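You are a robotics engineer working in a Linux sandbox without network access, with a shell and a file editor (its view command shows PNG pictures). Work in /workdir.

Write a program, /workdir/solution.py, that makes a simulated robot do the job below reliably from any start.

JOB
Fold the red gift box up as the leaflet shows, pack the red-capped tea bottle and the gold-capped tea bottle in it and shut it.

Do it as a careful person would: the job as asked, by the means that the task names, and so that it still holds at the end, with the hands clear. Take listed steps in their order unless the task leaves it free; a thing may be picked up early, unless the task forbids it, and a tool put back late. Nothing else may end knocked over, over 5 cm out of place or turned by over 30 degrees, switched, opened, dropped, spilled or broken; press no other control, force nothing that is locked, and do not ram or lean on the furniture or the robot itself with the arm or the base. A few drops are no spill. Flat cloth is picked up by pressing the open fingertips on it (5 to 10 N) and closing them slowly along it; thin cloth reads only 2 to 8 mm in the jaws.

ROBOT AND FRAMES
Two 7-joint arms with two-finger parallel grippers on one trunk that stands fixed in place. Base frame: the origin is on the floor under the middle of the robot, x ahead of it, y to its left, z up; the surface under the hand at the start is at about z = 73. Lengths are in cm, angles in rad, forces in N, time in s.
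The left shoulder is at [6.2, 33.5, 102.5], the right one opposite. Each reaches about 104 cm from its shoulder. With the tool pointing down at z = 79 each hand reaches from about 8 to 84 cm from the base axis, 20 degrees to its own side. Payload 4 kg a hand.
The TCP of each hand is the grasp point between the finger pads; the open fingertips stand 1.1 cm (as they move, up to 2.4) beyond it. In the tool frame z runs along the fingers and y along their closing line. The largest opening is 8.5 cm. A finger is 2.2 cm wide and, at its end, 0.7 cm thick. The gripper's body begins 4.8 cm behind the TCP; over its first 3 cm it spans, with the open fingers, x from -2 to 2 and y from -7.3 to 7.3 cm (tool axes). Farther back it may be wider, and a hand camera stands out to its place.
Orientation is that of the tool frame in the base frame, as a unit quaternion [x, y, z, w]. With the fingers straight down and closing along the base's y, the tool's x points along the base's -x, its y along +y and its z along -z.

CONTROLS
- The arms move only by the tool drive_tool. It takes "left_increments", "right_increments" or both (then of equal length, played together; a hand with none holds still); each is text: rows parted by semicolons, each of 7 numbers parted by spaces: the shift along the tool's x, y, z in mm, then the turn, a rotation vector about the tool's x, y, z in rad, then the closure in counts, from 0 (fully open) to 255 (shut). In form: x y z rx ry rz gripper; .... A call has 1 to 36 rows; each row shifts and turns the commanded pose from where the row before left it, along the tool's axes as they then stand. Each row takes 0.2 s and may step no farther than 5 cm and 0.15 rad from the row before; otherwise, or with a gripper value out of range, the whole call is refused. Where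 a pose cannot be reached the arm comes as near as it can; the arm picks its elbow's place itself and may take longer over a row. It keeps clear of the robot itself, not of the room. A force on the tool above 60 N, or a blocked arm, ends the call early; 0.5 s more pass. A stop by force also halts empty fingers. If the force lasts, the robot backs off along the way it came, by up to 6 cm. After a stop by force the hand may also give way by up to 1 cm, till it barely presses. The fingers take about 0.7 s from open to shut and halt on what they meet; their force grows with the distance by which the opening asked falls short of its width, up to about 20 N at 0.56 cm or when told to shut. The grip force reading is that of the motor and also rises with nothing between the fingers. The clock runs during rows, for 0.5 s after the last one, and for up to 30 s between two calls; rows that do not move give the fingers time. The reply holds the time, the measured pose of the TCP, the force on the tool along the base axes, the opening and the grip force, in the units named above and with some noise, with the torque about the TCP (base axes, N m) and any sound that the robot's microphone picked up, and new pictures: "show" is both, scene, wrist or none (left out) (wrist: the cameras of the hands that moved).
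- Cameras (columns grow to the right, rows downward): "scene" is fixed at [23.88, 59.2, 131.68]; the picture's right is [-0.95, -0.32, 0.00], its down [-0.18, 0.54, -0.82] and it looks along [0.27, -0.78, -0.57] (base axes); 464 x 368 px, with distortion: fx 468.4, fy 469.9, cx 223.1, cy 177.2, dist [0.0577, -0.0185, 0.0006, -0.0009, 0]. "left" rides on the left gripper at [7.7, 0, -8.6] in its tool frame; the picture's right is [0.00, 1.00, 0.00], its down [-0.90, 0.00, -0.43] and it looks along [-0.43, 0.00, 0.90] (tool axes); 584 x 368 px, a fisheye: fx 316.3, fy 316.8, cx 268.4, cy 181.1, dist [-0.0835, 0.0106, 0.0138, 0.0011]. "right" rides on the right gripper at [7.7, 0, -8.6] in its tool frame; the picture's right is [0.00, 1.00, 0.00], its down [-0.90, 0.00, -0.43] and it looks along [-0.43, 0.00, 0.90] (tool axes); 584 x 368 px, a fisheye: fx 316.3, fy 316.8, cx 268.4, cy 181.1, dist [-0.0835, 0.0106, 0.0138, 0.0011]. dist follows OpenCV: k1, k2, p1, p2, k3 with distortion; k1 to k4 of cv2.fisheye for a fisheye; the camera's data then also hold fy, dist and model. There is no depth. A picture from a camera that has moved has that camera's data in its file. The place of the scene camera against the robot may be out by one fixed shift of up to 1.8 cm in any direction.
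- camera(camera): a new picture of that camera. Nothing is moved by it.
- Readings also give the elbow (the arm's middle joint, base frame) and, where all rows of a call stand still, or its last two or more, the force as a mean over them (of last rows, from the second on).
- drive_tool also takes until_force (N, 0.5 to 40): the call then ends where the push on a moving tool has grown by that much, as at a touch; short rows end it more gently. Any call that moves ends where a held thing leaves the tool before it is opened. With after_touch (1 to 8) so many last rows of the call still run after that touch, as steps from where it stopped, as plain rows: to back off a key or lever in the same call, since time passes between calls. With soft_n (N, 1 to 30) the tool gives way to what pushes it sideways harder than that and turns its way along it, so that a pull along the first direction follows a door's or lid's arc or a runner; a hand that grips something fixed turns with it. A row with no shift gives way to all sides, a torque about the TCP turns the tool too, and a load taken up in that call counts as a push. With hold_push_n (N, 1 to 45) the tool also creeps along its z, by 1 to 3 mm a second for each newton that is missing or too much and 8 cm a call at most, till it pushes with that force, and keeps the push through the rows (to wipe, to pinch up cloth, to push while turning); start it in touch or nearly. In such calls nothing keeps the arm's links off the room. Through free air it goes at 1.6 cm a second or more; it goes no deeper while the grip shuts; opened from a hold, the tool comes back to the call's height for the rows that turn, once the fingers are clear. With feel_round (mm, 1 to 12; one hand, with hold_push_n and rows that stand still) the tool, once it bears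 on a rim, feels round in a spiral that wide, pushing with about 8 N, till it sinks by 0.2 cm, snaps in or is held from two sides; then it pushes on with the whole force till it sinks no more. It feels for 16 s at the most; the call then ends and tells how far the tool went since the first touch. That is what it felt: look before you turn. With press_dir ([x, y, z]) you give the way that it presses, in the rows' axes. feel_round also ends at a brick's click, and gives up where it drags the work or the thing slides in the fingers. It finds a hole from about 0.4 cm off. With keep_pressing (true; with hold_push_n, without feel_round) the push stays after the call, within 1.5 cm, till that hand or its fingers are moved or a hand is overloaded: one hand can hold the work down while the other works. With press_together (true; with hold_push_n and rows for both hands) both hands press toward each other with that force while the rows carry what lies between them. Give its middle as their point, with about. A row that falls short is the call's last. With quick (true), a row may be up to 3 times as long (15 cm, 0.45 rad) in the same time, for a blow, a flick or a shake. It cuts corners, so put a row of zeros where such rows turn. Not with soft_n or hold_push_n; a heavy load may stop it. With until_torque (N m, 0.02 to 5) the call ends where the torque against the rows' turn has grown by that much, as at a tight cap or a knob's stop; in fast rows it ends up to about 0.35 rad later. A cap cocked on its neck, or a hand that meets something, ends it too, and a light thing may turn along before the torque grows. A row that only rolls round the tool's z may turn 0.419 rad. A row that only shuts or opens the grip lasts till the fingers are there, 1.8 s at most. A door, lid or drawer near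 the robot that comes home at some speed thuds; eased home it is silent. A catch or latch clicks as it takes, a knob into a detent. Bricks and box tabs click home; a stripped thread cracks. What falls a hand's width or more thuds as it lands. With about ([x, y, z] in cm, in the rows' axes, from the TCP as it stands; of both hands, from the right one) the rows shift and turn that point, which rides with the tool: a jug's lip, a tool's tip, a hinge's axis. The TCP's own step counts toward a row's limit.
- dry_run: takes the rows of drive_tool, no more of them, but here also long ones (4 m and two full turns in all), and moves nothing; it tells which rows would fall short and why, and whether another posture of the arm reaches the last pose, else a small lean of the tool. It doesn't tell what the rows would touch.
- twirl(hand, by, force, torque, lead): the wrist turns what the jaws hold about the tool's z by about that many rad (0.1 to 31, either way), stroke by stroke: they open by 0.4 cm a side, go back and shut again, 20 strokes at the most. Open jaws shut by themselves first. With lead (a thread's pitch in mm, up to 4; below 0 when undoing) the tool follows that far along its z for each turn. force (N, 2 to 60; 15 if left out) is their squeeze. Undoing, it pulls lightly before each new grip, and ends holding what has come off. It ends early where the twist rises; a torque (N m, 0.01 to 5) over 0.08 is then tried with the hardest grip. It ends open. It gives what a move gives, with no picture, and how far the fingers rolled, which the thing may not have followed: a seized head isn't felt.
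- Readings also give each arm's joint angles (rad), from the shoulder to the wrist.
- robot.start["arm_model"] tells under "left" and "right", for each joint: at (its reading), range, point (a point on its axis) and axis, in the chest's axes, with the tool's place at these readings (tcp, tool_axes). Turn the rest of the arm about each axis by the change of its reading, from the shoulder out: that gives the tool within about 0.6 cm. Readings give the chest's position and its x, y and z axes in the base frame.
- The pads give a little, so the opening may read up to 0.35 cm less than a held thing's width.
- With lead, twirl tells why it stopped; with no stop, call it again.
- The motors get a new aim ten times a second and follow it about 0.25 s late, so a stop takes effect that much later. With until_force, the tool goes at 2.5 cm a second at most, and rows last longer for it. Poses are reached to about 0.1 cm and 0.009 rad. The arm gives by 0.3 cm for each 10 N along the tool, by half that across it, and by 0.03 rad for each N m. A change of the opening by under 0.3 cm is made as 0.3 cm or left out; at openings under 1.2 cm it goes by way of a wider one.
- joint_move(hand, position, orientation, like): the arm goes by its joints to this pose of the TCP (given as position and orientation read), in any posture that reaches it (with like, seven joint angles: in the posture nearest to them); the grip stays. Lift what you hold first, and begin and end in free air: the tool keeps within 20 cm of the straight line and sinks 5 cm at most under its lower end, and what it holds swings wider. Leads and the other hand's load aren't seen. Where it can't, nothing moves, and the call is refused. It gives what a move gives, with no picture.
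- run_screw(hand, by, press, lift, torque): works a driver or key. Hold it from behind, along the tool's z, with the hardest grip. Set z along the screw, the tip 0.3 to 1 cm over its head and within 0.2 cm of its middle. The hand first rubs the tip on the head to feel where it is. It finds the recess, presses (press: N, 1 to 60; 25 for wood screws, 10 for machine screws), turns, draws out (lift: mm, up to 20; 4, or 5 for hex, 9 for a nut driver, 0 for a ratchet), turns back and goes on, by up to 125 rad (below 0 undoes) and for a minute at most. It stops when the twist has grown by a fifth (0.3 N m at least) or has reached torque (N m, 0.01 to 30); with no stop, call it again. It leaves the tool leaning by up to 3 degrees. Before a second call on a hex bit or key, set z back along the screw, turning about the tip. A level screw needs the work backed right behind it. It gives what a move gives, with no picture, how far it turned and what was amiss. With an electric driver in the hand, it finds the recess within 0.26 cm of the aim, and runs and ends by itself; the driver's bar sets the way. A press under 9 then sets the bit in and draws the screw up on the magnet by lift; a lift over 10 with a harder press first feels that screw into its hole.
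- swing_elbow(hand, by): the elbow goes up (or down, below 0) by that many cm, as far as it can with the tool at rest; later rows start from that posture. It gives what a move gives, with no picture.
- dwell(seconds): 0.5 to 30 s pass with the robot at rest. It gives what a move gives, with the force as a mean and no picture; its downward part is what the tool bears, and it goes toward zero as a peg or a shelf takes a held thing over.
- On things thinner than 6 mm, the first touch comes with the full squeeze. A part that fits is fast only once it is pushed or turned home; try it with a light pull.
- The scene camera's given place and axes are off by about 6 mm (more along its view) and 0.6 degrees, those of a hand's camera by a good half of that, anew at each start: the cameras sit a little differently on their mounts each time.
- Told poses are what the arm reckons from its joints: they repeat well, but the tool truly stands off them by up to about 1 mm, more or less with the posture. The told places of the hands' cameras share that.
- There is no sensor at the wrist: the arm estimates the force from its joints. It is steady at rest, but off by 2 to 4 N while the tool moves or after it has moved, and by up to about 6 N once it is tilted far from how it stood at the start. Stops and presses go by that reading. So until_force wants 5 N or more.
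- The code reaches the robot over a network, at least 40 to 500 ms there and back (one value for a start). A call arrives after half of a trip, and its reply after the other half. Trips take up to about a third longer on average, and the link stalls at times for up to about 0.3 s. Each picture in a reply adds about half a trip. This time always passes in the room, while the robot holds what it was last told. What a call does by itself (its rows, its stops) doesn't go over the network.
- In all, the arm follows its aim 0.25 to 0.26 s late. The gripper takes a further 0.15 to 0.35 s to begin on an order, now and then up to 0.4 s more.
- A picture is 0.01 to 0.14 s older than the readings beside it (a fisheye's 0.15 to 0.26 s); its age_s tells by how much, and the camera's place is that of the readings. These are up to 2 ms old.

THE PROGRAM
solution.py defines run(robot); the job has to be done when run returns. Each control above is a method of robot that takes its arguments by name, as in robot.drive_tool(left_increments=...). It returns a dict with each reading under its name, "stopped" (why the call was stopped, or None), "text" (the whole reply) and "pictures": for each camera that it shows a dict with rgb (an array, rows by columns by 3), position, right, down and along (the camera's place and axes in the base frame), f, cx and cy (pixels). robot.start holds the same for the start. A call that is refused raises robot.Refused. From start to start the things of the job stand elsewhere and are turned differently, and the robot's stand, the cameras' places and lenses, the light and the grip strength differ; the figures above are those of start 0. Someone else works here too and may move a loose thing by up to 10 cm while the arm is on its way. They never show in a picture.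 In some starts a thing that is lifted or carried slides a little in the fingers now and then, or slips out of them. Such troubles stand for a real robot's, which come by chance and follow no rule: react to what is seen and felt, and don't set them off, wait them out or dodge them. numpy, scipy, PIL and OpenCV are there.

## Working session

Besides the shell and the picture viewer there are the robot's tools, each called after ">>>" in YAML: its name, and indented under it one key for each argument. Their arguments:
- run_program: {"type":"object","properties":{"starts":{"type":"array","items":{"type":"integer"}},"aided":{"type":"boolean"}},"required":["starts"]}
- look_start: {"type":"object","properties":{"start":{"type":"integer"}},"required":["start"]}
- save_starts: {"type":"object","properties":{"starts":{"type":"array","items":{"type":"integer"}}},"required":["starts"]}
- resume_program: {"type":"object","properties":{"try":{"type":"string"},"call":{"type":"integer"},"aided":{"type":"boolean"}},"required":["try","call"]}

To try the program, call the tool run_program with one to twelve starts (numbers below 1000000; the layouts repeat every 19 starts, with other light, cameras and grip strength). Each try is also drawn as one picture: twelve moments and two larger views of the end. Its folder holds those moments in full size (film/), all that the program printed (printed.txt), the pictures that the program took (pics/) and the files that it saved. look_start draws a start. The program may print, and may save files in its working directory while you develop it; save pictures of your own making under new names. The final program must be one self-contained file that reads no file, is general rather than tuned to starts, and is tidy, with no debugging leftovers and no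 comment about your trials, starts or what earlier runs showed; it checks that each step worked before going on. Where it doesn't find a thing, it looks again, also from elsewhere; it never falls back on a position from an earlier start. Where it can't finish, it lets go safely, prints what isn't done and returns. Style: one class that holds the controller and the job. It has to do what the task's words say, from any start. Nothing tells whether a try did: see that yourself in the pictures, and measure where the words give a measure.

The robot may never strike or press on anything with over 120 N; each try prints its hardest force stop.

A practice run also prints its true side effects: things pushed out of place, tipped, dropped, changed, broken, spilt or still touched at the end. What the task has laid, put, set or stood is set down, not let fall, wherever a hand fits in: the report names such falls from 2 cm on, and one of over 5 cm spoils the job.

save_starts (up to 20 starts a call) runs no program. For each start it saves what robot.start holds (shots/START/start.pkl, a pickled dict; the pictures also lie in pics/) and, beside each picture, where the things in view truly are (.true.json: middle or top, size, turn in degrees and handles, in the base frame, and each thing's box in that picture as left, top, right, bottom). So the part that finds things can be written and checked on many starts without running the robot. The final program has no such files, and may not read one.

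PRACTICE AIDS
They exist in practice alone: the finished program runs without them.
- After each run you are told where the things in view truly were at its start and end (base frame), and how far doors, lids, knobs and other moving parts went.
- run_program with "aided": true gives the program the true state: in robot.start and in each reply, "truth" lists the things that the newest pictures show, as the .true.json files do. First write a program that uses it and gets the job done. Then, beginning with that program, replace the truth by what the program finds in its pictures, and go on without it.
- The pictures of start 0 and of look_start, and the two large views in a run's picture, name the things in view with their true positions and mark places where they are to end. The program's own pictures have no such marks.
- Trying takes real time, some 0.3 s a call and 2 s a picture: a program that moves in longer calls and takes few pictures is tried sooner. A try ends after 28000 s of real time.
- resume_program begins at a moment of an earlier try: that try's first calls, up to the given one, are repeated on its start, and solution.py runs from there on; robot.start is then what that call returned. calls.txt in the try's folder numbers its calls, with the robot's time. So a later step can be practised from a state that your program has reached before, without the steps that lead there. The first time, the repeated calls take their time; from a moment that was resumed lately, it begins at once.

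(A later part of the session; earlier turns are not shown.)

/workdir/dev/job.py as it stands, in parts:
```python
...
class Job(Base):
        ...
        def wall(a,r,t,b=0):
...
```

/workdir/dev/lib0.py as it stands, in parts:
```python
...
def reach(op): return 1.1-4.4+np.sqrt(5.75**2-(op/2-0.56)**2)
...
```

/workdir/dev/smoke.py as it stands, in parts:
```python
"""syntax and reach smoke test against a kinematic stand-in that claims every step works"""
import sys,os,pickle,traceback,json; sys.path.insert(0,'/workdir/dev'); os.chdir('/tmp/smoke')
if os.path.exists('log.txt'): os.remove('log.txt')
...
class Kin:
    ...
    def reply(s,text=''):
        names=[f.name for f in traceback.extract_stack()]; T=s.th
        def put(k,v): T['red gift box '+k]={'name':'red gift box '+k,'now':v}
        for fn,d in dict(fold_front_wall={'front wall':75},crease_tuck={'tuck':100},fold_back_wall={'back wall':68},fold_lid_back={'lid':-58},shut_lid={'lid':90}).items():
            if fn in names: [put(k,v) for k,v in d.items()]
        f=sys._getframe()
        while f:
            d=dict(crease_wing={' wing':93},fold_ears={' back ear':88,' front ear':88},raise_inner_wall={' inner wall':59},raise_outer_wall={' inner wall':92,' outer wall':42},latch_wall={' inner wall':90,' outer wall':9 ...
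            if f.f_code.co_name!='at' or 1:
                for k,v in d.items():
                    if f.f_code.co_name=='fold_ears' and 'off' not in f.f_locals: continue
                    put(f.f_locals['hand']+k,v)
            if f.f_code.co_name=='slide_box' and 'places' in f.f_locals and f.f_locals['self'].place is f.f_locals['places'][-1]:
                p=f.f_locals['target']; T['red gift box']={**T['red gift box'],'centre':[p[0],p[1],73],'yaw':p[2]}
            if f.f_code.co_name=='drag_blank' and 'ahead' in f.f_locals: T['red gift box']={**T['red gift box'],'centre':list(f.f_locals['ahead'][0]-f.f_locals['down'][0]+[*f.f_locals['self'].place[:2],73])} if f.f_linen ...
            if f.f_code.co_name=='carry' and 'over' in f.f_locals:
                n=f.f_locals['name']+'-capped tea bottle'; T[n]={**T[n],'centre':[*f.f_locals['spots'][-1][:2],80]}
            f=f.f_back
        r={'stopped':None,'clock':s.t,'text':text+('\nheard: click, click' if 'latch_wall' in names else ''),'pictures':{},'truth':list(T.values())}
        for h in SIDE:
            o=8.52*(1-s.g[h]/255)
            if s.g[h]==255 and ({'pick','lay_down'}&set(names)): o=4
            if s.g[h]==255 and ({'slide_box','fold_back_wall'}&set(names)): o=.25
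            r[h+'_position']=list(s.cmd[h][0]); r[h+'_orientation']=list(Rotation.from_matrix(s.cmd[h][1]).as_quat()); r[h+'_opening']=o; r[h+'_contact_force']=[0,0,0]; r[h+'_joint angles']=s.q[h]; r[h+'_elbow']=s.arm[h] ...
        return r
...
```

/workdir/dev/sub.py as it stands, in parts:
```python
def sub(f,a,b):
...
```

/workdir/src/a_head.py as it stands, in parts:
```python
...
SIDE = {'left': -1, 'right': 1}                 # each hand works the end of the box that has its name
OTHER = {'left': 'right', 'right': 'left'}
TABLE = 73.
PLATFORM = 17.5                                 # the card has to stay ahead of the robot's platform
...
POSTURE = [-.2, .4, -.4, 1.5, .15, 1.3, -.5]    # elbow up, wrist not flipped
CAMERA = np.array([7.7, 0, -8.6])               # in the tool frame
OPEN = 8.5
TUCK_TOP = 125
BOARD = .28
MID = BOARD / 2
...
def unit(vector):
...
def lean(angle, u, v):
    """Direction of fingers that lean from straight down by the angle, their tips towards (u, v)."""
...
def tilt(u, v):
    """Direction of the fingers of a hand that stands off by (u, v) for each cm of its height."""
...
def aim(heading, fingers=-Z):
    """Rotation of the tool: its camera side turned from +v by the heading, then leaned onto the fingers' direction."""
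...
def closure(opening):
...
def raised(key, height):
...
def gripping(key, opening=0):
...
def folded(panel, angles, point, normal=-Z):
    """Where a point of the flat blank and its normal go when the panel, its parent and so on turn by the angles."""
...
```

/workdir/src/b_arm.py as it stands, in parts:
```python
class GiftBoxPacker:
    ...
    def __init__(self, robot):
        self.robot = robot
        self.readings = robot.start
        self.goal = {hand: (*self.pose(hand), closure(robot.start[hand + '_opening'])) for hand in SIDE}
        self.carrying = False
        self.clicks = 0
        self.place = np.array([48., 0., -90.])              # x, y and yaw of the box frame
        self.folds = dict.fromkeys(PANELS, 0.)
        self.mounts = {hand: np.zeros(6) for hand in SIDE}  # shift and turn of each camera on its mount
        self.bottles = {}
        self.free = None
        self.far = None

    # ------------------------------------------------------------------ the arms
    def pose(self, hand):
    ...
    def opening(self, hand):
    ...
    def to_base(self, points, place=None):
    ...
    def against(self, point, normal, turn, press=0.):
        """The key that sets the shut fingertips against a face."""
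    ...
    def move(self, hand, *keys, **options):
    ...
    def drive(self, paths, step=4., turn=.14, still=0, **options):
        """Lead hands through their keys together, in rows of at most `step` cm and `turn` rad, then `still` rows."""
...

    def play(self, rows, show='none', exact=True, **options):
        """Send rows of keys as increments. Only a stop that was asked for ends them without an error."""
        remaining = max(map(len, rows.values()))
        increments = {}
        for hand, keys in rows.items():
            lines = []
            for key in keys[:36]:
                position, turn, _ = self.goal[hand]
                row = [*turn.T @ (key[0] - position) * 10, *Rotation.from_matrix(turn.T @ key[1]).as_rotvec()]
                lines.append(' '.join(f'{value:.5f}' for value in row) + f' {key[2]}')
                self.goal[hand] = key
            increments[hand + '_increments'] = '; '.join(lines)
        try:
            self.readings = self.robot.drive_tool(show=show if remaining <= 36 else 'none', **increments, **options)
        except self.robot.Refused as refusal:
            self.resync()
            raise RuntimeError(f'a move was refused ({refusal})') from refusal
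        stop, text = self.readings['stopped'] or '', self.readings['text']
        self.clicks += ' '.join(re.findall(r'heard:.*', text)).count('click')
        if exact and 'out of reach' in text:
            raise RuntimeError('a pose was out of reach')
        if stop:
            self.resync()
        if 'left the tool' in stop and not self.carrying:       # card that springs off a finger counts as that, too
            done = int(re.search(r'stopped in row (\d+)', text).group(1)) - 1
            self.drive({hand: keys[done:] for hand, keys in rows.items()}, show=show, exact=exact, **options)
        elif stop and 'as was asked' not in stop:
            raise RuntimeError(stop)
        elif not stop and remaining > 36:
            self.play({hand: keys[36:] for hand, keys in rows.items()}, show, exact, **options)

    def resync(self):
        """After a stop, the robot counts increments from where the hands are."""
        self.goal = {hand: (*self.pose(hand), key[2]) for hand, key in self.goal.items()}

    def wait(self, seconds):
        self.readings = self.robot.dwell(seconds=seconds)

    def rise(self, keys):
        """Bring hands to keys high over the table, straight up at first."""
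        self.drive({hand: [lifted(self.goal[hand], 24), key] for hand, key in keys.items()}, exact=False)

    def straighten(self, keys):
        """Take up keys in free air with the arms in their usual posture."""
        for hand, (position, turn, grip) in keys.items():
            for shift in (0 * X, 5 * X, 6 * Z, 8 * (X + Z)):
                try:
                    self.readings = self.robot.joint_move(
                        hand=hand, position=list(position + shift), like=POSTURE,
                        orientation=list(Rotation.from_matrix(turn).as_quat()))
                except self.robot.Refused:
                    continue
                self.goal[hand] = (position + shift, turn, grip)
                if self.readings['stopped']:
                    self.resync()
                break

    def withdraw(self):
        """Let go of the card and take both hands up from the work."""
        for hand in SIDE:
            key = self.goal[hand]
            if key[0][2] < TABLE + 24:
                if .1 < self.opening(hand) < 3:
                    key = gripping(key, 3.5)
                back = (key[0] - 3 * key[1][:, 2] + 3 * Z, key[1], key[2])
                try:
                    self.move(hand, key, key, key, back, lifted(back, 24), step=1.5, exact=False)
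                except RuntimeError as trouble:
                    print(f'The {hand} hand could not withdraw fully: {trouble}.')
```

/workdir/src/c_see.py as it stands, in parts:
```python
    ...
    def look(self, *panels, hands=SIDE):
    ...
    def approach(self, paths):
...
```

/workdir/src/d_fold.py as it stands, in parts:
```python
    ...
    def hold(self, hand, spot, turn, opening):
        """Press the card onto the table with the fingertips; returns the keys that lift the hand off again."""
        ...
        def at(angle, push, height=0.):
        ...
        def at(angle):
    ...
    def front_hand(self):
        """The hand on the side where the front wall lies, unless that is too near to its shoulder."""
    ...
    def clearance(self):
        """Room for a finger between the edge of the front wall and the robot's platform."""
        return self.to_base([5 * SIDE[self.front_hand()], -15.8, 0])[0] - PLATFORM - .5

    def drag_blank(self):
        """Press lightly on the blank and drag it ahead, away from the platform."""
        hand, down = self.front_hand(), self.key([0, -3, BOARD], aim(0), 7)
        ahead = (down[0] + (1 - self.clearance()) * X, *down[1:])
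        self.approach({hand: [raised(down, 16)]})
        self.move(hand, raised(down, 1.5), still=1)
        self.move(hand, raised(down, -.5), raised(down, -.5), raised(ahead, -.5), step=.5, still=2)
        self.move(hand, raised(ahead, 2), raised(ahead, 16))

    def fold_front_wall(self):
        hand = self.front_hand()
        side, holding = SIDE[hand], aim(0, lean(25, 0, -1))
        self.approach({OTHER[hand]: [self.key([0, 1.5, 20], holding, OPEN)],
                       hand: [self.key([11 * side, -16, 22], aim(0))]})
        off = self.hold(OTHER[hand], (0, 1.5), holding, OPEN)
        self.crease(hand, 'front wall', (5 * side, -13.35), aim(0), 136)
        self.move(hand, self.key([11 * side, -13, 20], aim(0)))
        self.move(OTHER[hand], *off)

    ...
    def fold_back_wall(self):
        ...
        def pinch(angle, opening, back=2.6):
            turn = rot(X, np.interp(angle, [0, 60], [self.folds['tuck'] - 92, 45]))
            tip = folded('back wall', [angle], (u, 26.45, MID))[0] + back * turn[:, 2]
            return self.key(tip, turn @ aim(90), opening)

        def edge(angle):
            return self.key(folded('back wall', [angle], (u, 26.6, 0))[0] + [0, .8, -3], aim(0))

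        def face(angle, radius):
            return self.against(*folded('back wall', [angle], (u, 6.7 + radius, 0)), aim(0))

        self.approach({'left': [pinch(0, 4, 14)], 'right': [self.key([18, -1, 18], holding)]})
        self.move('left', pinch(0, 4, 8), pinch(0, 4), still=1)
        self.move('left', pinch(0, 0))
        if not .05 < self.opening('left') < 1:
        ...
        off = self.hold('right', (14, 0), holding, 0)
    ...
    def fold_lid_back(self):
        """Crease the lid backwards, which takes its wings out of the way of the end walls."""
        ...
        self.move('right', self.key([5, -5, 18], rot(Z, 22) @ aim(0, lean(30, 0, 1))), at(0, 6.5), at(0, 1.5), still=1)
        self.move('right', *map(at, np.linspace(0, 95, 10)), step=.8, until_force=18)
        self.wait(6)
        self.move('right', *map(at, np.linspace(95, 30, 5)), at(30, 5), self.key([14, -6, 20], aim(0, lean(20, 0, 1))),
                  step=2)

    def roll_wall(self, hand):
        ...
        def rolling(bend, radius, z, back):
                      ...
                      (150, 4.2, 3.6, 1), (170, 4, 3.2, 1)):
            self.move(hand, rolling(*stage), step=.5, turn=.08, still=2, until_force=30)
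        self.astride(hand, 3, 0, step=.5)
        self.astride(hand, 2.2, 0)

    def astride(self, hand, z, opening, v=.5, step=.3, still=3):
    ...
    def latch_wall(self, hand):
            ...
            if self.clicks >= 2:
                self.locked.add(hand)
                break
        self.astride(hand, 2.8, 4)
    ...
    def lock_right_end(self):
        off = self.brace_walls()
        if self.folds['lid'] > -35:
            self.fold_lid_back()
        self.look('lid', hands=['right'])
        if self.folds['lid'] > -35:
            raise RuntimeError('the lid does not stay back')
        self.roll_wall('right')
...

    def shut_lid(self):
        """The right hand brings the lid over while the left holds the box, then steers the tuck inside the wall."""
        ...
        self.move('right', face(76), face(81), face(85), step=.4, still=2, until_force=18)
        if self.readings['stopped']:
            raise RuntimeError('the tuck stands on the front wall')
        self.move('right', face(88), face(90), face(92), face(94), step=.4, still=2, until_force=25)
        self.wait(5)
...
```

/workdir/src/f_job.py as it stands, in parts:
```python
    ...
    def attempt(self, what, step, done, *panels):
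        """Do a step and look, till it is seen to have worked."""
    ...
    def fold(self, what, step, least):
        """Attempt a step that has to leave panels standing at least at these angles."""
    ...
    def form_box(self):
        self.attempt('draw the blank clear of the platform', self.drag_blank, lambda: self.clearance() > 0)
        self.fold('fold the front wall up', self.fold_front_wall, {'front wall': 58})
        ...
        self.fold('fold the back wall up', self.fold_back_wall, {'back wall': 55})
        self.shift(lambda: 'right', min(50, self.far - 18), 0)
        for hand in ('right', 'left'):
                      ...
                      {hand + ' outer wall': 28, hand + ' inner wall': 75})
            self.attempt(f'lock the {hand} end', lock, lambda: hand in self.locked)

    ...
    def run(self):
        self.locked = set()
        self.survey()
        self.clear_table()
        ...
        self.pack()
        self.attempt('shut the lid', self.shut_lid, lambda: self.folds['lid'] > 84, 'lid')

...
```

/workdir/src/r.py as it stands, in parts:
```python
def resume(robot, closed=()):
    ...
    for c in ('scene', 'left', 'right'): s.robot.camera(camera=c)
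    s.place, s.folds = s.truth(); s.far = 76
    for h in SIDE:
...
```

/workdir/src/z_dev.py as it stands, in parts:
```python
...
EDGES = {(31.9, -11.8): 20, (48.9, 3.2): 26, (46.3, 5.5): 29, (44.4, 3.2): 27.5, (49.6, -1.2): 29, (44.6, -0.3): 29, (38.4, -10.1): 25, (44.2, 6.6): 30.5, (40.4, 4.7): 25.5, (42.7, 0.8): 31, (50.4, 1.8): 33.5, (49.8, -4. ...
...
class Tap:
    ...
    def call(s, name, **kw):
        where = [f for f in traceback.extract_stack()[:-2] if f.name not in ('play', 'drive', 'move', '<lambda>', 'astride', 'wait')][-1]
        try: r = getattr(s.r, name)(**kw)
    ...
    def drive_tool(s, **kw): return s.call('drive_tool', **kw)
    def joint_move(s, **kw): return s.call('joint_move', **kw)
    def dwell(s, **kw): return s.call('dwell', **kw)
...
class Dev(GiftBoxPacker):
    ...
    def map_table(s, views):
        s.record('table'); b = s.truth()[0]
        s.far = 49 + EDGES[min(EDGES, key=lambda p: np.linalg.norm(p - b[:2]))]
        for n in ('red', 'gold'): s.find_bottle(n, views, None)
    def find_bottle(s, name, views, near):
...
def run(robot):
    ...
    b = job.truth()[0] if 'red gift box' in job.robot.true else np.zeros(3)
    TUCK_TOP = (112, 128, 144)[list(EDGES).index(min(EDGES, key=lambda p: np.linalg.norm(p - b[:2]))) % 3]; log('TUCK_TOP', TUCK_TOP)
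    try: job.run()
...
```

```bash
cd /workdir; cat > /tmp/e.py <<'E'
import sys,re; sys.path.insert(0,'/workdir/dev')
from sub import sub
s=open('src/b_arm.py').read()
a=s.index("    def play(self"); b=s.index("    def rise(self")
s=s[:a]+'''    def play(self, rows, show='none', exact=True, **options):
        """Send rows of keys as increments, and go on where a call ends early for a harmless reason."""
        count = max(map(len, rows.values()))
        increments = {}
        for hand, keys in rows.items():
            lines = []
            for (position, turn, _), key in zip([self.goal[hand], *keys], keys[:MOST_ROWS]):
                row = [*turn.T @ (key[0] - position) * 10, *Rotation.from_matrix(turn.T @ key[1]).as_rotvec()]
                lines.append(' '.join(f'{value:.5f}' for value in row) + f' {key[2]}')
            increments[hand + '_increments'] = '; '.join(lines)
        try:
            self.note(self.robot.drive_tool(show=show if count <= MOST_ROWS else 'none', **increments, **options))
        except self.robot.Refused as refusal:
            raise RuntimeError(f'a move was refused ({refusal})') from refusal
        stop = self.readings['stopped'] or ''
        stopped = re.search(r'row (\\d+)', stop)
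        short = re.search(r'out of reach.*?row (\\d+).*?short by ([\\d.]+) cm and ([\\d.]+) rad', self.readings['text'])
        done = int((stopped or short)[1]) if stopped or short else min(count, MOST_ROWS)
        self.goal.update({hand: keys[min(done, count) - 1] for hand, keys in rows.items()})
        self.resync(SIDE if stop else rows if short else ())
        if 'as was asked' in stop:
            return
        if 'left the tool' in stop and not self.carrying:       # card that springs off a finger counts as that, too
            done -= 1
        elif stop:
            raise RuntimeError(stop)
        elif short and exact and (float(short[2]) > 1 or float(short[3]) > .15):
            raise RuntimeError('a pose was out of reach')
        if done < count:
            self.drive({hand: keys[done:] for hand, keys in rows.items()}, show=show, exact=exact, **options)

    def note(self, readings):
        self.readings = readings
        self.clicks += ' '.join(re.findall(r'heard:.*', readings['text'])).count('click')

    def resync(self, hands):
        """After a stop, the robot counts increments from where the hands are."""
        self.goal.update({hand: (*self.pose(hand), self.goal[hand][2]) for hand in hands})

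    def wait(self, seconds):
        self.note(self.robot.dwell(seconds=seconds))

'''+s[b:]
a=s.index("    def withdraw(self")
s=s[:a]+'''    def withdraw(self):
        """Let go of what the fingers hold and take both hands back and up from the work."""
        paths = {}
        for hand, key in self.goal.items():
            if closure(self.opening(hand)) < key[2] - 4:
                key = gripping(key, self.opening(hand) + 2.5)
            back = (key[0] + 3 * (Z - key[1][:, 2]), *key[1:])
            paths[hand] = [key] * 4 + ([back, raised(back, 14)] if key[0][2] < TABLE + 20 else [])
        try:
            self.drive(paths, step=1.5, exact=False)
        except RuntimeError as trouble:
            print(f'The hands could not withdraw fully: {trouble}.')

'''
s=s.replace("""                    self.readings = self.robot.joint_move(
                        hand=hand, position=list(position + shift), like=POSTURE,
                        orientation=list(Rotation.from_matrix(turn).as_quat()))""","""                    self.note(self.robot.joint_move(hand=hand, position=list(position + shift), like=POSTURE,
                                                    orientation=list(Rotation.from_matrix(turn).as_quat())))""")
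s=s.replace("""                if self.readings['stopped']:
                    self.resync()
""","""                self.resync(SIDE if self.readings['stopped'] else ())
""").replace("        self.far = None\n","        self.near = self.far = None                         # x of the table's edge and of the leaflet's stand\n")
open('src/b_arm.py','w').write(s)
sub('a_head.py',"OPEN = 8.5\n","OPEN = 8.5\nMOST_ROWS = 36\n")
sub('d_fold.py','''        """Room for a finger between the edge of the front wall and the robot's platform."""
        return self.to_base([5 * SIDE[self.front_hand()], -15.8, 0])[0] - PLATFORM - .5
''','''        """Room to spare for a finger to stand on the table before the edge of the front wall."""
        return self.to_base([5 * SIDE[self.front_hand()], -15.8, 0])[0] - max(self.near - .6, PLATFORM + .5)
''')
sub('d_fold.py','drag it ahead, away from the platform.','drag it ahead, away from the edge of the table.')
sub('f_job.py','draw the blank clear of the platform','draw the blank onto the table')
sub('d_fold.py','''        side, holding = SIDE[hand], aim(0, lean(25, 0, -1))
        self.approach({OTHER[hand]: [self.key([0, 1.5, 20], holding, OPEN)],
                       hand: [self.key([11 * side, -16, 22], aim(0))]})
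        off = self.hold(OTHER[hand], (0, 1.5), holding, OPEN)
''','''        side, holding = SIDE[hand], aim(0, lean(30, 0, -1))
        self.approach({OTHER[hand]: [self.key([0, 2, 20], holding, OPEN)],
                       hand: [self.key([11 * side, -16, 22], aim(0))]})
        off = self.hold(OTHER[hand], (0, 2), holding, OPEN)
''')
sub('d_fold.py',"[self.folds['tuck'] - 92, 45]","[np.clip(self.folds['tuck'] - 90, -7, 12), 45]")
sub('d_fold.py',"self.approach({'left': [pinch(0, 4, 14)],","self.approach({'left': [raised(pinch(0, 4, 8), 4)],")
sub('d_fold.py',"np.linspace(0, 95, 10)), step=.8, until_force=18)","np.linspace(0, 110, 11)), step=.8, until_force=18)")
sub('d_fold.py',"np.linspace(95, 30, 5)), at(30, 5), self.key([14, -6, 20], aim(0, lean(20, 0, 1))),\n                  step=2)","np.linspace(100, 40, 5)), at(40, 5), self.key([14, -6, 20], aim(0, lean(20, 0, 1))),\n                  step=2)")
sub('d_fold.py','''            self.move(hand, rolling(*stage), step=.5, turn=.08, still=2, until_force=30)
''','''            self.move(hand, rolling(*stage), step=.5, turn=.08, still=2, until_force=30)
            if closure(self.opening(hand) - 1.2) < self.goal[hand][2] and self.opening(hand) > 4:
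                raise RuntimeError('the inner wall is stuck between the fingers')
''')
sub('d_fold.py','''                self.locked.add(hand)
''','')
sub('d_fold.py','''        if self.folds['lid'] > -35:
            self.fold_lid_back()
        self.look('lid', hands=['right'])
        if self.folds['lid'] > -35:
''','''        if self.folds['lid'] > -60:
            self.fold_lid_back()
        self.look('lid', hands=['right'])
        if self.folds['lid'] > -50:
''')
s=open('src/d_fold.py').read(); a=s.index("    def shut_lid(self)")
s=s[:a]+'''    # ------------------------------------------------------------------ the lid

    def on_lid(self, angle, gap=0.):
        """The right hand's key on the outside of the lid."""
        return self.against(*folded('lid', [angle, 90], (3.5, 24.7, 0)), aim(0, tilt(.25, 0)), -gap)

    def bring_lid_over(self):
        """Hook the lid's edge with the right hand and swing it over the box, which the left hand holds down."""
        def edge(angle, gap=0., back=0.):
            turn = aim(0, tilt(np.interp(angle, [-58, 30], [.5, .25]), np.interp(angle, [-58, -10], [-.2, 0])))
            tip = folded('lid', [angle, 90], (3.5, 26.45, 0))[0] + (.9 + gap) * Y + turn[:, 2] * (2.2 - back)
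            return self.key(tip, turn)

        start = min(self.folds['lid'], 0)
        down = self.key([-10.2, -4.5, 7], aim(90, lean(10, 1, 0)))
        self.approach({'right': [edge(start, 2.5, 10)], 'left': [raised(down, 10)]})
        self.drive({'right': [edge(start, 2)], 'left': [raised(down, 1.5)]}, still=1)
        self.move('left', raised(down, -1), step=.6, still=1)
        self.move('right', *map(edge, np.linspace(start, 0, 7)), *map(self.on_lid, (15, 30, 45)), step=1.5, still=1)
        self.move('left', raised(down, 1.5), self.key([-20, -9, 15], aim(90, lean(20, 1, .5))))
        self.move('right', self.on_lid(52), step=.8)
        self.wait(4)
        self.move('right', *map(self.on_lid, (35, 20, 5)), self.on_lid(5, 2), raised(self.on_lid(5, 2), 8), step=2)

    def shut_lid(self):
        """The right hand brings the lid down while the left steers the tuck inside the front wall."""
        def tuck(angle, gap=0.):
            return self.against(*folded('tuck', [angle, 54, 90], (-4.5, 31.4, 0)), guiding, -gap)

        def guide(v, z):
            return self.against(np.array([-4.5, v, z]), unit([0, -1, .2]), guiding)

        start, first, guiding = min(self.folds['lid'], 50), min(self.folds['tuck'], 95) - 5, aim(90, tilt(-.35, -.55))
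        self.approach({'right': [raised(self.on_lid(start, 2), 7)],
                       'left': [self.key([-18, -9, 15], aim(90, lean(20, 1, .5)))]})
        self.move('right', self.on_lid(start, 2), *map(self.on_lid, np.linspace(start, 56, 5)), step=1.5)
        self.move('left', tuck(first, 3.5), step=2, still=1)
        self.move('left', *map(tuck, np.linspace(first, 105, 6)), guide(-5.2, 9.6), step=.6, still=1)
        for angle, v, z in ((59, -5.1, 9.4), (62, -5.1, 9.1), (65, -5.2, 8.9), (68, -5.4, 8.8), (71, -5.7, 8.8)):
            self.drive({'right': [self.on_lid(angle)], 'left': [guide(v, z)]}, step=.4, still=1)
        self.move('left', guide(-9, 9.5), guide(-12, 16), self.key([-22, -10, 26], aim(45)))
        self.move('right', *map(self.on_lid, (76, 81, 85)), step=.4, still=2, until_force=18)
        if self.readings['stopped']:
            raise RuntimeError('the tuck stands on the front wall')
        self.move('right', *map(self.on_lid, (88, 90, 92, 94)), step=.4, still=2, until_force=25)
        self.wait(5)
        self.move('right', self.on_lid(90, 2), self.on_lid(90, 14), step=1)

'''
open('src/d_fold.py','w').write(s)
sub('f_job.py',"            self.attempt(f'lock the {hand} end', lock, lambda: hand in self.locked)","            self.fold(f'lock the {hand} end', lock, {hand + ' outer wall': 80})")
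sub('f_job.py',"        self.locked = set()\n","")
sub('f_job.py',"        self.attempt('shut the lid', self.shut_lid, lambda: self.folds['lid'] > 84, 'lid')","        self.fold('bring the lid over', self.bring_lid_over, {'lid': 0})\n        self.fold('shut the lid', self.shut_lid, {'lid': 84})")
sub('f_job.py',"self.far - 18","self.far - 20")
sub('z_dev.py',"(112, 128, 144)","(130, 137, 144)")
sub('z_dev.py',"        s.far = 49 + EDGES[min(EDGES, key=lambda p: np.linalg.norm(p - b[:2]))]\n","        s.near = EDGES[min(EDGES, key=lambda p: np.linalg.norm(p - b[:2]))]; s.far = s.near + 49\n")
sub('z_dev.py',"'astride', 'wait'","'astride', 'wait', 'note'")
sub('r.py',"s.far = 76","s.far = 76; s.near = 27")
s=open('dev/smoke.py').read().replace("fold_lid_back={'lid':-58},","fold_lid_back={'lid':-68},bring_lid_over={'lid':15},").replace("'tuck':100","'tuck':78"); open('dev/smoke.py','w').write(s)
E
python3 /tmp/e.py; dev/mk.sh src/z_dev.py; python3 dev/smoke.py 0 6 9 && grep -n "FAIL\|END\|short\|TUCK" /tmp/smoke/log.txt | cut -c1-200
```

```text
909 solution.py
2:TUCK_TOP 130
318:   ! short left 0.8 [ 0.2   0.37 -0.16  1.79 -3.05 -0.98  2.75]
322:   ! short left 1.4 [-1.48  0.42 -1.86  2.08 -3.05 -0.59  2.73]
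396:END 
398:TUCK_TOP 130
790:END 
792:TUCK_TOP 130
1184:END 
```

>>> run_program:
  starts: [0,1,3,4,6,7,12,13,15,16,17,18]
  aided: true

```text
start 0: the program ran to its end; ended at 1055 s after 385 calls; force stops 1, the hardest at 60 N; side effects: none; picture: runs/058_start0/film.png
truly, at the start (base frame, cm): red gift box middle [31.9, -11.8, 73.1], turned -88.0 degrees; red-capped tea bottle middle [47.5, 17.4, 80.3], turned -165.0 degrees; red gift box inside top [32.3, -11.8, 73.3], turned -88.0 degrees; gold-capped tea bottle middle [58.3, -36.6, 80.3], turned 162.0 degrees; gold bottle cap middle [58.3, -36.6, 87.2], turned 162.0 degrees; red bottle cap middle [47.5, 17.4, 87.2], turned -165.0 degrees; red gift box left back ear middle [41.4, 0.9, 73.1], turned to 0.0 degrees (shut 90.0, open 0.0); red gift box right lid wing middle [52.4, -22.1, 73.1], turned to 0.0 degrees (shut 90.0, open 0.0); red gift box right back ear middle [42.3, -23.8, 73.1], turned to 0.0 degrees (shut 90.0, open 0.0); red gift box left lid wing middle [51.6, -0.1, 73.1], turned to 0.0 degrees (shut 90.0, open 0.0); red gift box right inner wall middle [32.7, -32.1, 73.1], turned to 0.0 degrees (shut 90.0, open 0.0); red gift box left inner wall middle [31.1, 8.5, 73.1], turned to 0.0 degrees (shut 90.0, open 0.0); red gift box left wall top middle [31.3, 4.9, 73.1], turned to 0.0 degrees (shut 90.0, open 0.0); red gift box left outer wall middle [31.4, 1.2, 73.1], turned to 0.0 degrees (shut 90.0, open 0.0); red gift box right wall top middle [32.5, -28.5, 73.1], turned to 0.0 degrees (shut 90.0, open 0.0); red gift box right outer wall middle [32.4, -24.8, 73.1], turned to 0.0 degrees (shut 90.0, open 0.0)
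truly, at the end (base frame, cm): red gift box left wall top middle [52.6, 7.2, 79.9], turned to 81.1 degrees (shut 90.0, open 0.0); red gift box right wall top middle [46.6, -10.4, 79.9], turned to 85.3 degrees (shut 90.0, open 0.0); red gift box left lid wing middle [52.4, 6.3, 77.1], turned to 92.8 degrees (shut 90.0, open 0.0); red gift box left inner wall middle [52.5, 6.9, 76.7], turned to 98.2 degrees (shut 90.0, open 0.0); red gift box left outer wall middle [52.7, 7.6, 76.5], turned to 89.7 degrees (shut 90.0, open 0.0); red gift box lid middle [49.7, -1.6, 79.6], turned to 91.2 degrees (shut 90.0, open 0.0); red gift box right lid wing middle [47.0, -9.5, 77.1], turned to 92.7 degrees (shut 90.0, open 0.0); red gift box right outer wall middle [46.5, -10.7, 76.5], turned to 89.6 degrees (shut 90.0, open 0.0); red gift box right inner wall middle [46.8, -10.0, 76.6], turned to 94.1 degrees (shut 90.0, open 0.0); red gift box front wall middle [43.3, 0.6, 76.5], turned to 89.4 degrees (shut 90.0, open 0.0); red gift box tuck flap middle [43.6, 0.5, 76.4], turned to 88.4 degrees (shut 90.0, open 0.0); red gift box back wall middle [55.9, -3.7, 76.5], turned to 90.9 degrees (shut 90.0, open 0.0); gift box leaflet middle [78.9, -8.4, 86.3], turned -88.0 degrees
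truly, parts that move: red gift box left back ear turns from 90 (shut) to 0 (open) degrees: 0 at the start, -0.3 to 151.8 on the way, 89.6 at the end; red gift box right lid wing turns from 90 (shut) to 0 (open) degrees: 0 at the start, 0 to 158.6 on the way, 92.7 at the end; red gift box right back ear turns from 90 (shut) to 0 (open) degrees: 0 at the start, -0.4 to 148.5 on the way, 89.6 at the end; red gift box left lid wing turns from 90 (shut) to 0 (open) degrees: 0 at the start, 0 to 158.1 on the way, 92.8 at the end; red gift box right inner wall turns from 90 (shut) to 0 (open) degrees: 0 at the start, 0 to 154.6 on the way, 94.1 at the end; red gift box left inner wall turns from 90 (shut) to 0 (open) degrees: 0 at the start, 0 to 154.6 on the way, 98.2 at the end; red gift box left wall top turns from 90 (shut) to 0 (open) degrees: 0 at the start, 0 to 82.6 on the way, 81.1 at the end; red gift box left outer wall turns from 90 (shut) to 0 (open) degrees: 0 at the start, 0 to 90.5 on the way, 89.7 at the end
While trying to bring the lid over: stopped in row 23 (left hand): the force on the tool passed its limit at 60 N (the readings are from after the stop); the commanded pose is now the measured one.

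start 1: the program ran to its end; ended at 1106 s after 387 calls; force stops 0; side effects: none; picture: runs/058_start1/film.png
truly, at the start (base frame, cm): red gift box middle [48.9, 3.2, 73.1], turned -178.0 degrees; red-capped tea bottle middle [57.6, 35.8, 80.3], turned 145.0 degrees; red gift box inside top [48.9, 2.8, 73.3], turned -178.0 degrees; gold-capped tea bottle middle [52.3, -40.4, 80.3], turned 162.0 degrees; red bottle cap middle [57.6, 35.8, 87.2], turned 145.0 degrees; gold bottle cap middle [52.3, -40.4, 87.2], turned 162.0 degrees; red gift box tuck flap middle [49.9, -26.3, 73.1], turned to -0.0 degrees (shut 90.0, open 0.0); red gift box lid middle [49.6, -16.7, 73.1], turned to 0.0 degrees (shut 90.0, open 0.0); red gift box right lid wing middle [38.6, -17.2, 73.1], turned to 0.0 degrees (shut 90.0, open 0.0); red gift box front wall middle [48.6, 13.2, 73.1], turned to 0.0 degrees (shut 90.0, open 0.0); red gift box left lid wing middle [60.6, -16.5, 73.1], turned to 0.0 degrees (shut 90.0, open 0.0); red gift box back wall middle [49.2, -6.9, 73.1], turned to -0.0 degrees (shut 90.0, open 0.0); red gift box right front ear middle [36.3, 12.7, 73.1], turned to -0.0 degrees (shut 90.0, open 0.0); red gift box left front ear middle [60.9, 13.5, 73.1], turned to -0.0 degrees (shut 90.0, open 0.0); red gift box right back ear middle [36.9, -7.1, 73.1], turned to 0.0 degrees (shut 90.0, open 0.0); red gift box left back ear middle [61.5, -6.3, 73.1], turned to 0.0 degrees (shut 90.0, open 0.0)
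truly, at the end (base frame, cm): red gift box left wall top middle [51.8, 8.2, 79.9], turned to 84.2 degrees (shut 90.0, open 0.0); red gift box right wall top middle [47.6, -10.0, 79.9], turned to 84.1 degrees (shut 90.0, open 0.0); red gift box left lid wing middle [51.6, 7.2, 77.1], turned to 92.8 degrees (shut 90.0, open 0.0); red gift box left outer wall middle [51.9, 8.5, 76.5], turned to 89.6 degrees (shut 90.0, open 0.0); red gift box left inner wall middle [51.7, 7.8, 76.6], turned to 95.1 degrees (shut 90.0, open 0.0); red gift box lid middle [49.7, -0.9, 79.6], turned to 91.0 degrees (shut 90.0, open 0.0); red gift box right lid wing middle [47.8, -9.1, 77.1], turned to 93.0 degrees (shut 90.0, open 0.0); red gift box right outer wall middle [47.5, -10.3, 76.5], turned to 89.6 degrees (shut 90.0, open 0.0); red gift box right inner wall middle [47.6, -9.6, 76.6], turned to 95.3 degrees (shut 90.0, open 0.0); red gift box front wall middle [43.1, 0.6, 76.5], turned to 89.4 degrees (shut 90.0, open 0.0); red gift box tuck flap middle [43.4, 0.6, 76.4], turned to 88.6 degrees (shut 90.0, open 0.0); red gift box back wall middle [56.2, -2.4, 76.5], turned to 91.0 degrees (shut 90.0, open 0.0)
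truly, parts that move: red gift box tuck flap turns from 90 (shut) to 0 (open) degrees: -0 at the start, -0 to 134.8 on the way, 88.6 at the end; red gift box lid turns from 90 (shut) to 0 (open) degrees: 0 at the start, -106.8 to 91 on the way, 91 at the end; red gift box right lid wing turns from 90 (shut) to 0 (open) degrees: 0 at the start, 0 to 159.1 on the way, 93 at the end; red gift box front wall turns from 90 (shut) to 0 (open) degrees: 0 at the start, 0 to 134.7 on the way, 89.4 at the end; red gift box left lid wing turns from 90 (shut) to 0 (open) degrees: 0 at the start, 0 to 158.6 on the way, 92.8 at the end; red gift box back wall turns from 90 (shut) to 0 (open) degrees: -0 at the start, -0 to 134.7 on the way, 91 at the end; red gift box right front ear turns from 90 (shut) to 0 (open) degrees: -0 at the start, -0.8 to 149.2 on the way, 89.6 at the end; red gift box left front ear turns from 90 (shut) to 0 (open) degrees: -0 at the start, -0.8 to 151.3 on the way, 89.6 at the end

start 3: the program ran to its end; ended at 1298 s after 448 calls; force stops 0; side effects: none; picture: runs/058_start3/film.png
truly, at the start (base frame, cm): red gift box middle [44.4, 3.2, 73.1], turned -121.0 degrees; red-capped tea bottle middle [58.1, 43.1, 80.3], turned -9.0 degrees; red gift box inside top [44.8, 2.9, 73.3], turned -121.0 degrees; gold-capped tea bottle middle [65.6, -23.6, 80.3], turned -139.0 degrees; red bottle cap middle [58.1, 43.1, 87.2], turned -9.0 degrees; yellow lane tag middle [50.5, -67.7, 75.7], turned -90.0 degrees; red gift box left inner wall middle [55.0, 20.5, 73.1], turned to 0.0 degrees (shut 90.0, open 0.0); red gift box left wall top middle [53.1, 17.4, 73.1], turned to 0.0 degrees (shut 90.0, open 0.0); red gift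 box left front ear middle [42.4, 18.8, 73.1], turned to -0.0 degrees (shut 90.0, open 0.0); red gift box left outer wall middle [51.2, 14.3, 73.1], turned to 0.0 degrees (shut 90.0, open 0.0); tag rack middle [50.5, -76.5, 73.9], turned -90.0 degrees; red gift box left back ear middle [59.3, 8.5, 73.1], turned to 0.0 degrees (shut 90.0, open 0.0); red gift box front wall middle [35.9, 8.4, 73.1], turned to 0.0 degrees (shut 90.0, open 0.0); ice tube middle [51.0, 66.5, 76.3], turned -90.0 degrees; red tasting sign middle [42.0, 67.0, 77.4], turned -90.0 degrees; red gift box left lid wing middle [67.3, 2.1, 73.1], turned to 0.0 degrees (shut 90.0, open 0.0)
truly, at the end (base frame, cm): red gift box middle [52.5, -2.8, 73.1], turned -115.0 degrees; red-capped tea bottle middle [49.3, -1.5, 76.1], turned -23.0 degrees; gold-capped tea bottle middle [55.0, -3.6, 76.1], turned 160.0 degrees; red gift box tuck flap middle [46.6, -0.1, 88.3], turned to 38.5 degrees (shut 90.0, open 0.0); red gift box left lid wing middle [55.9, 4.9, 82.2], turned to 92.3 degrees (shut 90.0, open 0.0); red gift box right lid wing middle [48.8, -10.3, 82.2], turned to 93.1 degrees (shut 90.0, open 0.0); red gift box lid middle [53.9, -3.5, 84.0], turned to 49.1 degrees (shut 90.0, open 0.0); red gift box left wall top middle [56.5, 5.6, 79.9], turned to 79.6 degrees (shut 90.0, open 0.0); red gift box right wall top middle [48.6, -11.3, 79.9], turned to 86.3 degrees (shut 90.0, open 0.0); red bottle cap middle [52.0, 4.8, 76.0], turned -23.0 degrees; red gift box left outer wall middle [56.6, 5.9, 76.5], turned to 89.7 degrees (shut 90.0, open 0.0); red gift box front wall middle [46.5, 0.0, 76.5], turned to 91.0 degrees (shut 90.0, open 0.0); red gift box right outer wall middle [48.4,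 -11.6, 76.5], turned to 89.6 degrees (shut 90.0, open 0.0); red gift box right inner wall middle [48.7, -10.9, 76.6], turned to 93.1 degrees (shut 90.0, open 0.0); red gift box back wall middle [58.5, -5.6, 76.5], turned to 91.1 degrees (shut 90.0, open 0.0)
truly, parts that move: red gift box left inner wall turns from 90 (shut) to 0 (open) degrees: 0 at the start, 0 to 154.8 on the way, 99.7 at the end; red gift box left wall top turns from 90 (shut) to 0 (open) degrees: 0 at the start, 0 to 80.7 on the way, 79.6 at the end; red gift box left front ear turns from 90 (shut) to 0 (open) degrees: -0 at the start, -0 to 151.6 on the way, 89.6 at the end; red gift box left outer wall turns from 90 (shut) to 0 (open) degrees: 0 at the start, 0 to 90.5 on the way, 89.7 at the end; red gift box left back ear turns from 90 (shut) to 0 (open) degrees: 0 at the start, -0.3 to 150.6 on the way, 89.6 at the end; red gift box front wall turns from 90 (shut) to 0 (open) degrees: 0 at the start, 0 to 132.8 on the way, 91 at the end; red gift box left lid wing turns from 90 (shut) to 0 (open) degrees: 0 at the start, 0 to 157.7 on the way, 92.3 at the end; red gift box back wall turns from 90 (shut) to 0 (open) degrees: -0 at the start, -0 to 134.4 on the way, 91.1 at the end
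While trying to shut the lid: the tuck stands on the front wall.
FAILED could not shut the lid

start 4: the program ran to its end; ended at 1079 s after 416 calls; force stops 0; side effects: none; picture: runs/058_start4/film.png
truly, at the start (base frame, cm): red gift box middle [49.6, -1.2, 73.1], turned -45.0 degrees; red-capped tea bottle middle [39.3, 37.4, 80.3], turned 105.0 degrees; red gift box inside top [49.8, -0.9, 73.3], turned -45.0 degrees; gold-capped tea bottle middle [48.9, -31.0, 80.3], turned -44.0 degrees; gold bottle cap middle [48.9, -31.0, 87.2], turned -44.0 degrees; red bottle cap middle [39.3, 37.4, 87.2], turned 105.0 degrees; red gift box left lid wing middle [56.0, 20.8, 73.1], turned to 0.0 degrees (shut 90.0, open 0.0); red gift box left back ear middle [47.9, 14.5, 73.1], turned to 0.0 degrees (shut 90.0, open 0.0); red gift box right front ear middle [51.2, -16.9, 73.1], turned to -0.0 degrees (shut 90.0, open 0.0); red gift box lid middle [63.7, 12.9, 73.1], turned to 0.0 degrees (shut 90.0, open 0.0); red gift box back wall middle [56.7, 5.9, 73.1], turned to -0.0 degrees (shut 90.0, open 0.0); red gift box left outer wall middle [40.4, 8.0, 73.1], turned to 0.0 degrees (shut 90.0, open 0.0); red gift box left wall top middle [37.8, 10.6, 73.1], turned to 0.0 degrees (shut 90.0, open 0.0); red gift box left inner wall middle [35.2, 13.2, 73.1], turned to 0.0 degrees (shut 90.0, open 0.0); red gift box tuck flap middle [70.5, 19.6, 73.1], turned to -0.0 degrees (shut 90.0, open 0.0); red gift box right wall top middle [61.3, -13.0, 73.1], turned to 0.0 degrees (shut 90.0, open 0.0)
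truly, at the end (base frame, cm): red gift box middle [51.0, -1.8, 73.1], turned -114.0 degrees; red gift box left wall top middle [54.8, 6.8, 79.9], turned to 85.5 degrees (shut 90.0, open 0.0); red gift box right wall top middle [47.2, -10.3, 79.9], turned to 87.7 degrees (shut 90.0, open 0.0); red gift box left lid wing middle [54.4, 5.9, 77.1], turned to 92.5 degrees (shut 90.0, open 0.0); red gift box lid middle [51.1, -1.8, 79.6], turned to 91.4 degrees (shut 90.0, open 0.0); red gift box left inner wall middle [54.6, 6.4, 76.6], turned to 93.9 degrees (shut 90.0, open 0.0); red gift box left outer wall middle [54.9, 7.1, 76.5], turned to 89.6 degrees (shut 90.0, open 0.0); red gift box front wall middle [44.8, 1.0, 76.5], turned to 89.3 degrees (shut 90.0, open 0.0); red gift box tuck flap middle [45.1, 0.8, 76.4], turned to 88.2 degrees (shut 90.0, open 0.0); red gift box right lid wing middle [47.6, -9.5, 77.1], turned to 92.3 degrees (shut 90.0, open 0.0); red gift box right outer wall middle [47.1, -10.6, 76.5], turned to 89.6 degrees (shut 90.0, open 0.0); red gift box right inner wall middle [47.4, -9.9, 76.6], turned to 91.7 degrees (shut 90.0, open 0.0); red gift box back wall middle [57.1, -4.5, 76.5], turned to 90.6 degrees (shut 90.0, open 0.0)
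truly, parts that move: red gift box left lid wing turns from 90 (shut) to 0 (open) degrees: 0 at the start, 0 to 159.2 on the way, 92.5 at the end; red gift box left back ear turns from 90 (shut) to 0 (open) degrees: 0 at the start, -0.4 to 151.4 on the way, 89.6 at the end; red gift box right front ear turns from 90 (shut) to 0 (open) degrees: -0 at the start, -0 to 149.6 on the way, 89.6 at the end; red gift box lid turns from 90 (shut) to 0 (open) degrees: 0 at the start, -104.8 to 91.4 on the way, 91.4 at the end; red gift box back wall turns from 90 (shut) to 0 (open) degrees: -0 at the start, -0 to 134.5 on the way, 90.6 at the end; red gift box left outer wall turns from 90 (shut) to 0 (open) degrees: 0 at the start, 0 to 90.5 on the way, 89.6 at the end; red gift box left wall top turns from 90 (shut) to 0 (open) degrees: 0 at the start, 0 to 87.2 on the way, 85.5 at the end; red gift box left inner wall turns from 90 (shut) to 0 (open) degrees: 0 at the start, 0 to 154.7 on the way, 93.9 at the end
While trying to shut the lid: the tuck stands on the front wall.

start 6: the program ran to its end; ended at 1164 s after 454 calls; force stops 0; side effects: none; picture: runs/058_start6/film.png
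truly, at the start (base frame, cm): red gift box middle [38.4, -10.1, 73.1], turned -91.0 degrees; red-capped tea bottle middle [50.7, 30.4, 80.3], turned -56.0 degrees; red gift box inside top [38.8, -10.2, 73.3], turned -91.0 degrees; gold-capped tea bottle middle [49.0, -41.9, 80.3], turned 115.0 degrees; gold bottle cap middle [49.0, -41.9, 87.2], turned 115.0 degrees; red bottle cap middle [50.7, 30.4, 87.2], turned -56.0 degrees; red gift box right inner wall middle [38.0, -30.5, 73.1], turned to 0.0 degrees (shut 90.0, open 0.0); red gift box right back ear middle [48.1, -22.7, 73.1], turned to 0.0 degrees (shut 90.0, open 0.0); red gift box right wall top middle [38.0, -26.8, 73.1], turned to 0.0 degrees (shut 90.0, open 0.0); red gift box right outer wall middle [38.1, -23.1, 73.1], turned to 0.0 degrees (shut 90.0, open 0.0); red gift box left inner wall middle [38.9, 10.2, 73.1], turned to 0.0 degrees (shut 90.0, open 0.0); red gift box right lid wing middle [58.2, -21.6, 73.1], turned to 0.0 degrees (shut 90.0, open 0.0); red gift box left wall top middle [38.8, 6.5, 73.1], turned to 0.0 degrees (shut 90.0, open 0.0); red gift box left outer wall middle [38.7, 2.9, 73.1], turned to 0.0 degrees (shut 90.0, open 0.0); red gift box left back ear middle [48.6, 1.9, 73.1], turned to 0.0 degrees (shut 90.0, open 0.0); red gift box left front ear middle [28.8, 2.4, 73.1], turned to -0.0 degrees (shut 90.0, open 0.0)
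truly, at the end (base frame, cm): red gift box left wall top middle [53.5, 7.3, 79.9], turned to 86.0 degrees (shut 90.0, open 0.0); red gift box right wall top middle [46.9, -10.1, 79.9], turned to 87.5 degrees (shut 90.0, open 0.0); red gift box left lid wing middle [53.2, 6.4, 77.1], turned to 93.0 degrees (shut 90.0, open 0.0); red gift box lid middle [50.3, -1.5, 79.6], turned to 91.4 degrees (shut 90.0, open 0.0); red gift box left outer wall middle [53.6, 7.6, 76.5], turned to 89.6 degrees (shut 90.0, open 0.0); red gift box left inner wall middle [53.4, 6.9, 76.6], turned to 93.4 degrees (shut 90.0, open 0.0); red gift box right lid wing middle [47.2, -9.3, 77.1], turned to 92.8 degrees (shut 90.0, open 0.0); red gift box front wall middle [43.9, 1.0, 76.5], turned to 89.3 degrees (shut 90.0, open 0.0); red gift box right outer wall middle [46.7, -10.5, 76.5], turned to 89.6 degrees (shut 90.0, open 0.0); red gift box tuck flap middle [44.2, 0.8, 76.4], turned to 88.1 degrees (shut 90.0, open 0.0); red gift box right inner wall middle [47.0, -9.8, 76.6], turned to 91.9 degrees (shut 90.0, open 0.0); red gift box back wall middle [56.4, -3.8, 76.5], turned to 90.6 degrees (shut 90.0, open 0.0); gift box leaflet middle [84.1, -10.0, 86.3], turned -90.0 degrees
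truly, parts that move: red gift box right inner wall turns from 90 (shut) to 0 (open) degrees: 0 at the start, 0 to 154.6 on the way, 91.9 at the end; red gift box right back ear turns from 90 (shut) to 0 (open) degrees: 0 at the start, -0.7 to 150.1 on the way, 89.6 at the end; red gift box right wall top turns from 90 (shut) to 0 (open) degrees: 0 at the start, 0 to 90.3 on the way, 87.5 at the end; red gift box right outer wall turns from 90 (shut) to 0 (open) degrees: 0 at the start, 0 to 90.5 on the way, 89.6 at the end; red gift box left inner wall turns from 90 (shut) to 0 (open) degrees: 0 at the start, 0 to 154.4 on the way, 93.4 at the end; red gift box right lid wing turns from 90 (shut) to 0 (open) degrees: 0 at the start, 0 to 158.7 on the way, 92.8 at the end; red gift box left wall top turns from 90 (shut) to 0 (open) degrees: 0 at the start, 0 to 87.6 on the way, 86 at the end; red gift box left outer wall turns from 90 (shut) to 0 (open) degrees: 0 at the start, 0 to 90.5 on the way, 89.6 at the end
While trying to shut the lid: the tuck stands on the front wall.
While trying to shut the lid: the tuck stands on the front wall.
While trying to shut the lid: the tuck stands on the front wall.

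start 7: the program ran to its end; ended at 1068 s after 413 calls; force stops 0; side effects: none; picture: runs/058_start7/film.png
truly, at the start (base frame, cm): red gift box middle [44.2, 6.6, 73.1], turned -89.0 degrees; red-capped tea bottle middle [60.7, 25.6, 80.3], turned 123.0 degrees; red gift box inside top [44.6, 6.7, 73.3], turned -89.0 degrees; gold-capped tea bottle middle [71.3, -30.5, 80.3], turned 16.0 degrees; red bottle cap middle [60.7, 25.6, 87.2], turned 123.0 degrees; gold bottle cap middle [71.3, -30.5, 87.2], turned 16.0 degrees; red gift box right inner wall middle [44.7, -13.7, 73.1], turned to 0.0 degrees (shut 90.0, open 0.0); red gift box right wall top middle [44.7, -10.0, 73.1], turned to 0.0 degrees (shut 90.0, open 0.0); red gift box right back ear middle [54.5, -5.4, 73.1], turned to 0.0 degrees (shut 90.0, open 0.0); red gift box right outer wall middle [44.6, -6.3, 73.1], turned to 0.0 degrees (shut 90.0, open 0.0); red gift box right lid wing middle [64.6, -3.9, 73.1], turned to 0.0 degrees (shut 90.0, open 0.0); red gift box left inner wall middle [43.8, 27.0, 73.1], turned to 0.0 degrees (shut 90.0, open 0.0); red gift box left wall top middle [43.8, 23.3, 73.1], turned to 0.0 degrees (shut 90.0, open 0.0); red gift box right front ear middle [34.6, -5.9, 73.1], turned to -0.0 degrees (shut 90.0, open 0.0); red gift box left outer wall middle [43.9, 19.6, 73.1], turned to 0.0 degrees (shut 90.0, open 0.0); red gift box left back ear middle [53.9, 19.2, 73.1], turned to 0.0 degrees (shut 90.0, open 0.0)
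truly, at the end (base frame, cm): red gift box left wall top middle [51.3, 7.3, 79.9], turned to 88.8 degrees (shut 90.0, open 0.0); red gift box right wall top middle [47.5, -10.9, 79.8], turned to 90.9 degrees (shut 90.0, open 0.0); red gift box left lid wing middle [51.1, 6.4, 77.1], turned to 92.1 degrees (shut 90.0, open 0.0); red gift box left outer wall middle [51.4, 7.6, 76.5], turned to 89.6 degrees (shut 90.0, open 0.0); red gift box left inner wall middle [51.2, 6.9, 76.6], turned to 90.6 degrees (shut 90.0, open 0.0); red gift box right lid wing middle [47.7, -10.0, 77.1], turned to 92.2 degrees (shut 90.0, open 0.0); red gift box right outer wall middle [47.4, -11.3, 76.5], turned to 89.6 degrees (shut 90.0, open 0.0); red gift box lid middle [49.5, -1.8, 79.6], turned to 91.0 degrees (shut 90.0, open 0.0); red gift box right inner wall middle [47.6, -10.6, 76.5], turned to 88.5 degrees (shut 90.0, open 0.0); red gift box front wall middle [42.8, -0.4, 76.5], turned to 89.3 degrees (shut 90.0, open 0.0); red gift box tuck flap middle [43.1, -0.5, 76.4], turned to 88.6 degrees (shut 90.0, open 0.0); red gift box back wall middle [55.9, -3.2, 76.5], turned to 91.0 degrees (shut 90.0, open 0.0)
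truly, parts that move: red gift box right inner wall turns from 90 (shut) to 0 (open) degrees: 0 at the start, 0 to 154.6 on the way, 88.5 at the end; red gift box right wall top turns from 90 (shut) to 0 (open) degrees: 0 at the start, 0 to 92.7 on the way, 90.9 at the end; red gift box right back ear turns from 90 (shut) to 0 (open) degrees: 0 at the start, -0.2 to 147.3 on the way, 89.6 at the end; red gift box right outer wall turns from 90 (shut) to 0 (open) degrees: 0 at the start, 0 to 90.5 on the way, 89.6 at the end; red gift box right lid wing turns from 90 (shut) to 0 (open) degrees: 0 at the start, 0 to 158.1 on the way, 92.2 at the end; red gift box left inner wall turns from 90 (shut) to 0 (open) degrees: 0 at the start, 0 to 154.6 on the way, 90.6 at the end; red gift box left wall top turns from 90 (shut) to 0 (open) degrees: 0 at the start, 0 to 90.1 on the way, 88.8 at the end; red gift box right front ear turns from 90 (shut) to 0 (open) degrees: -0 at the start, -0 to 147.8 on the way, 89.6 at the end

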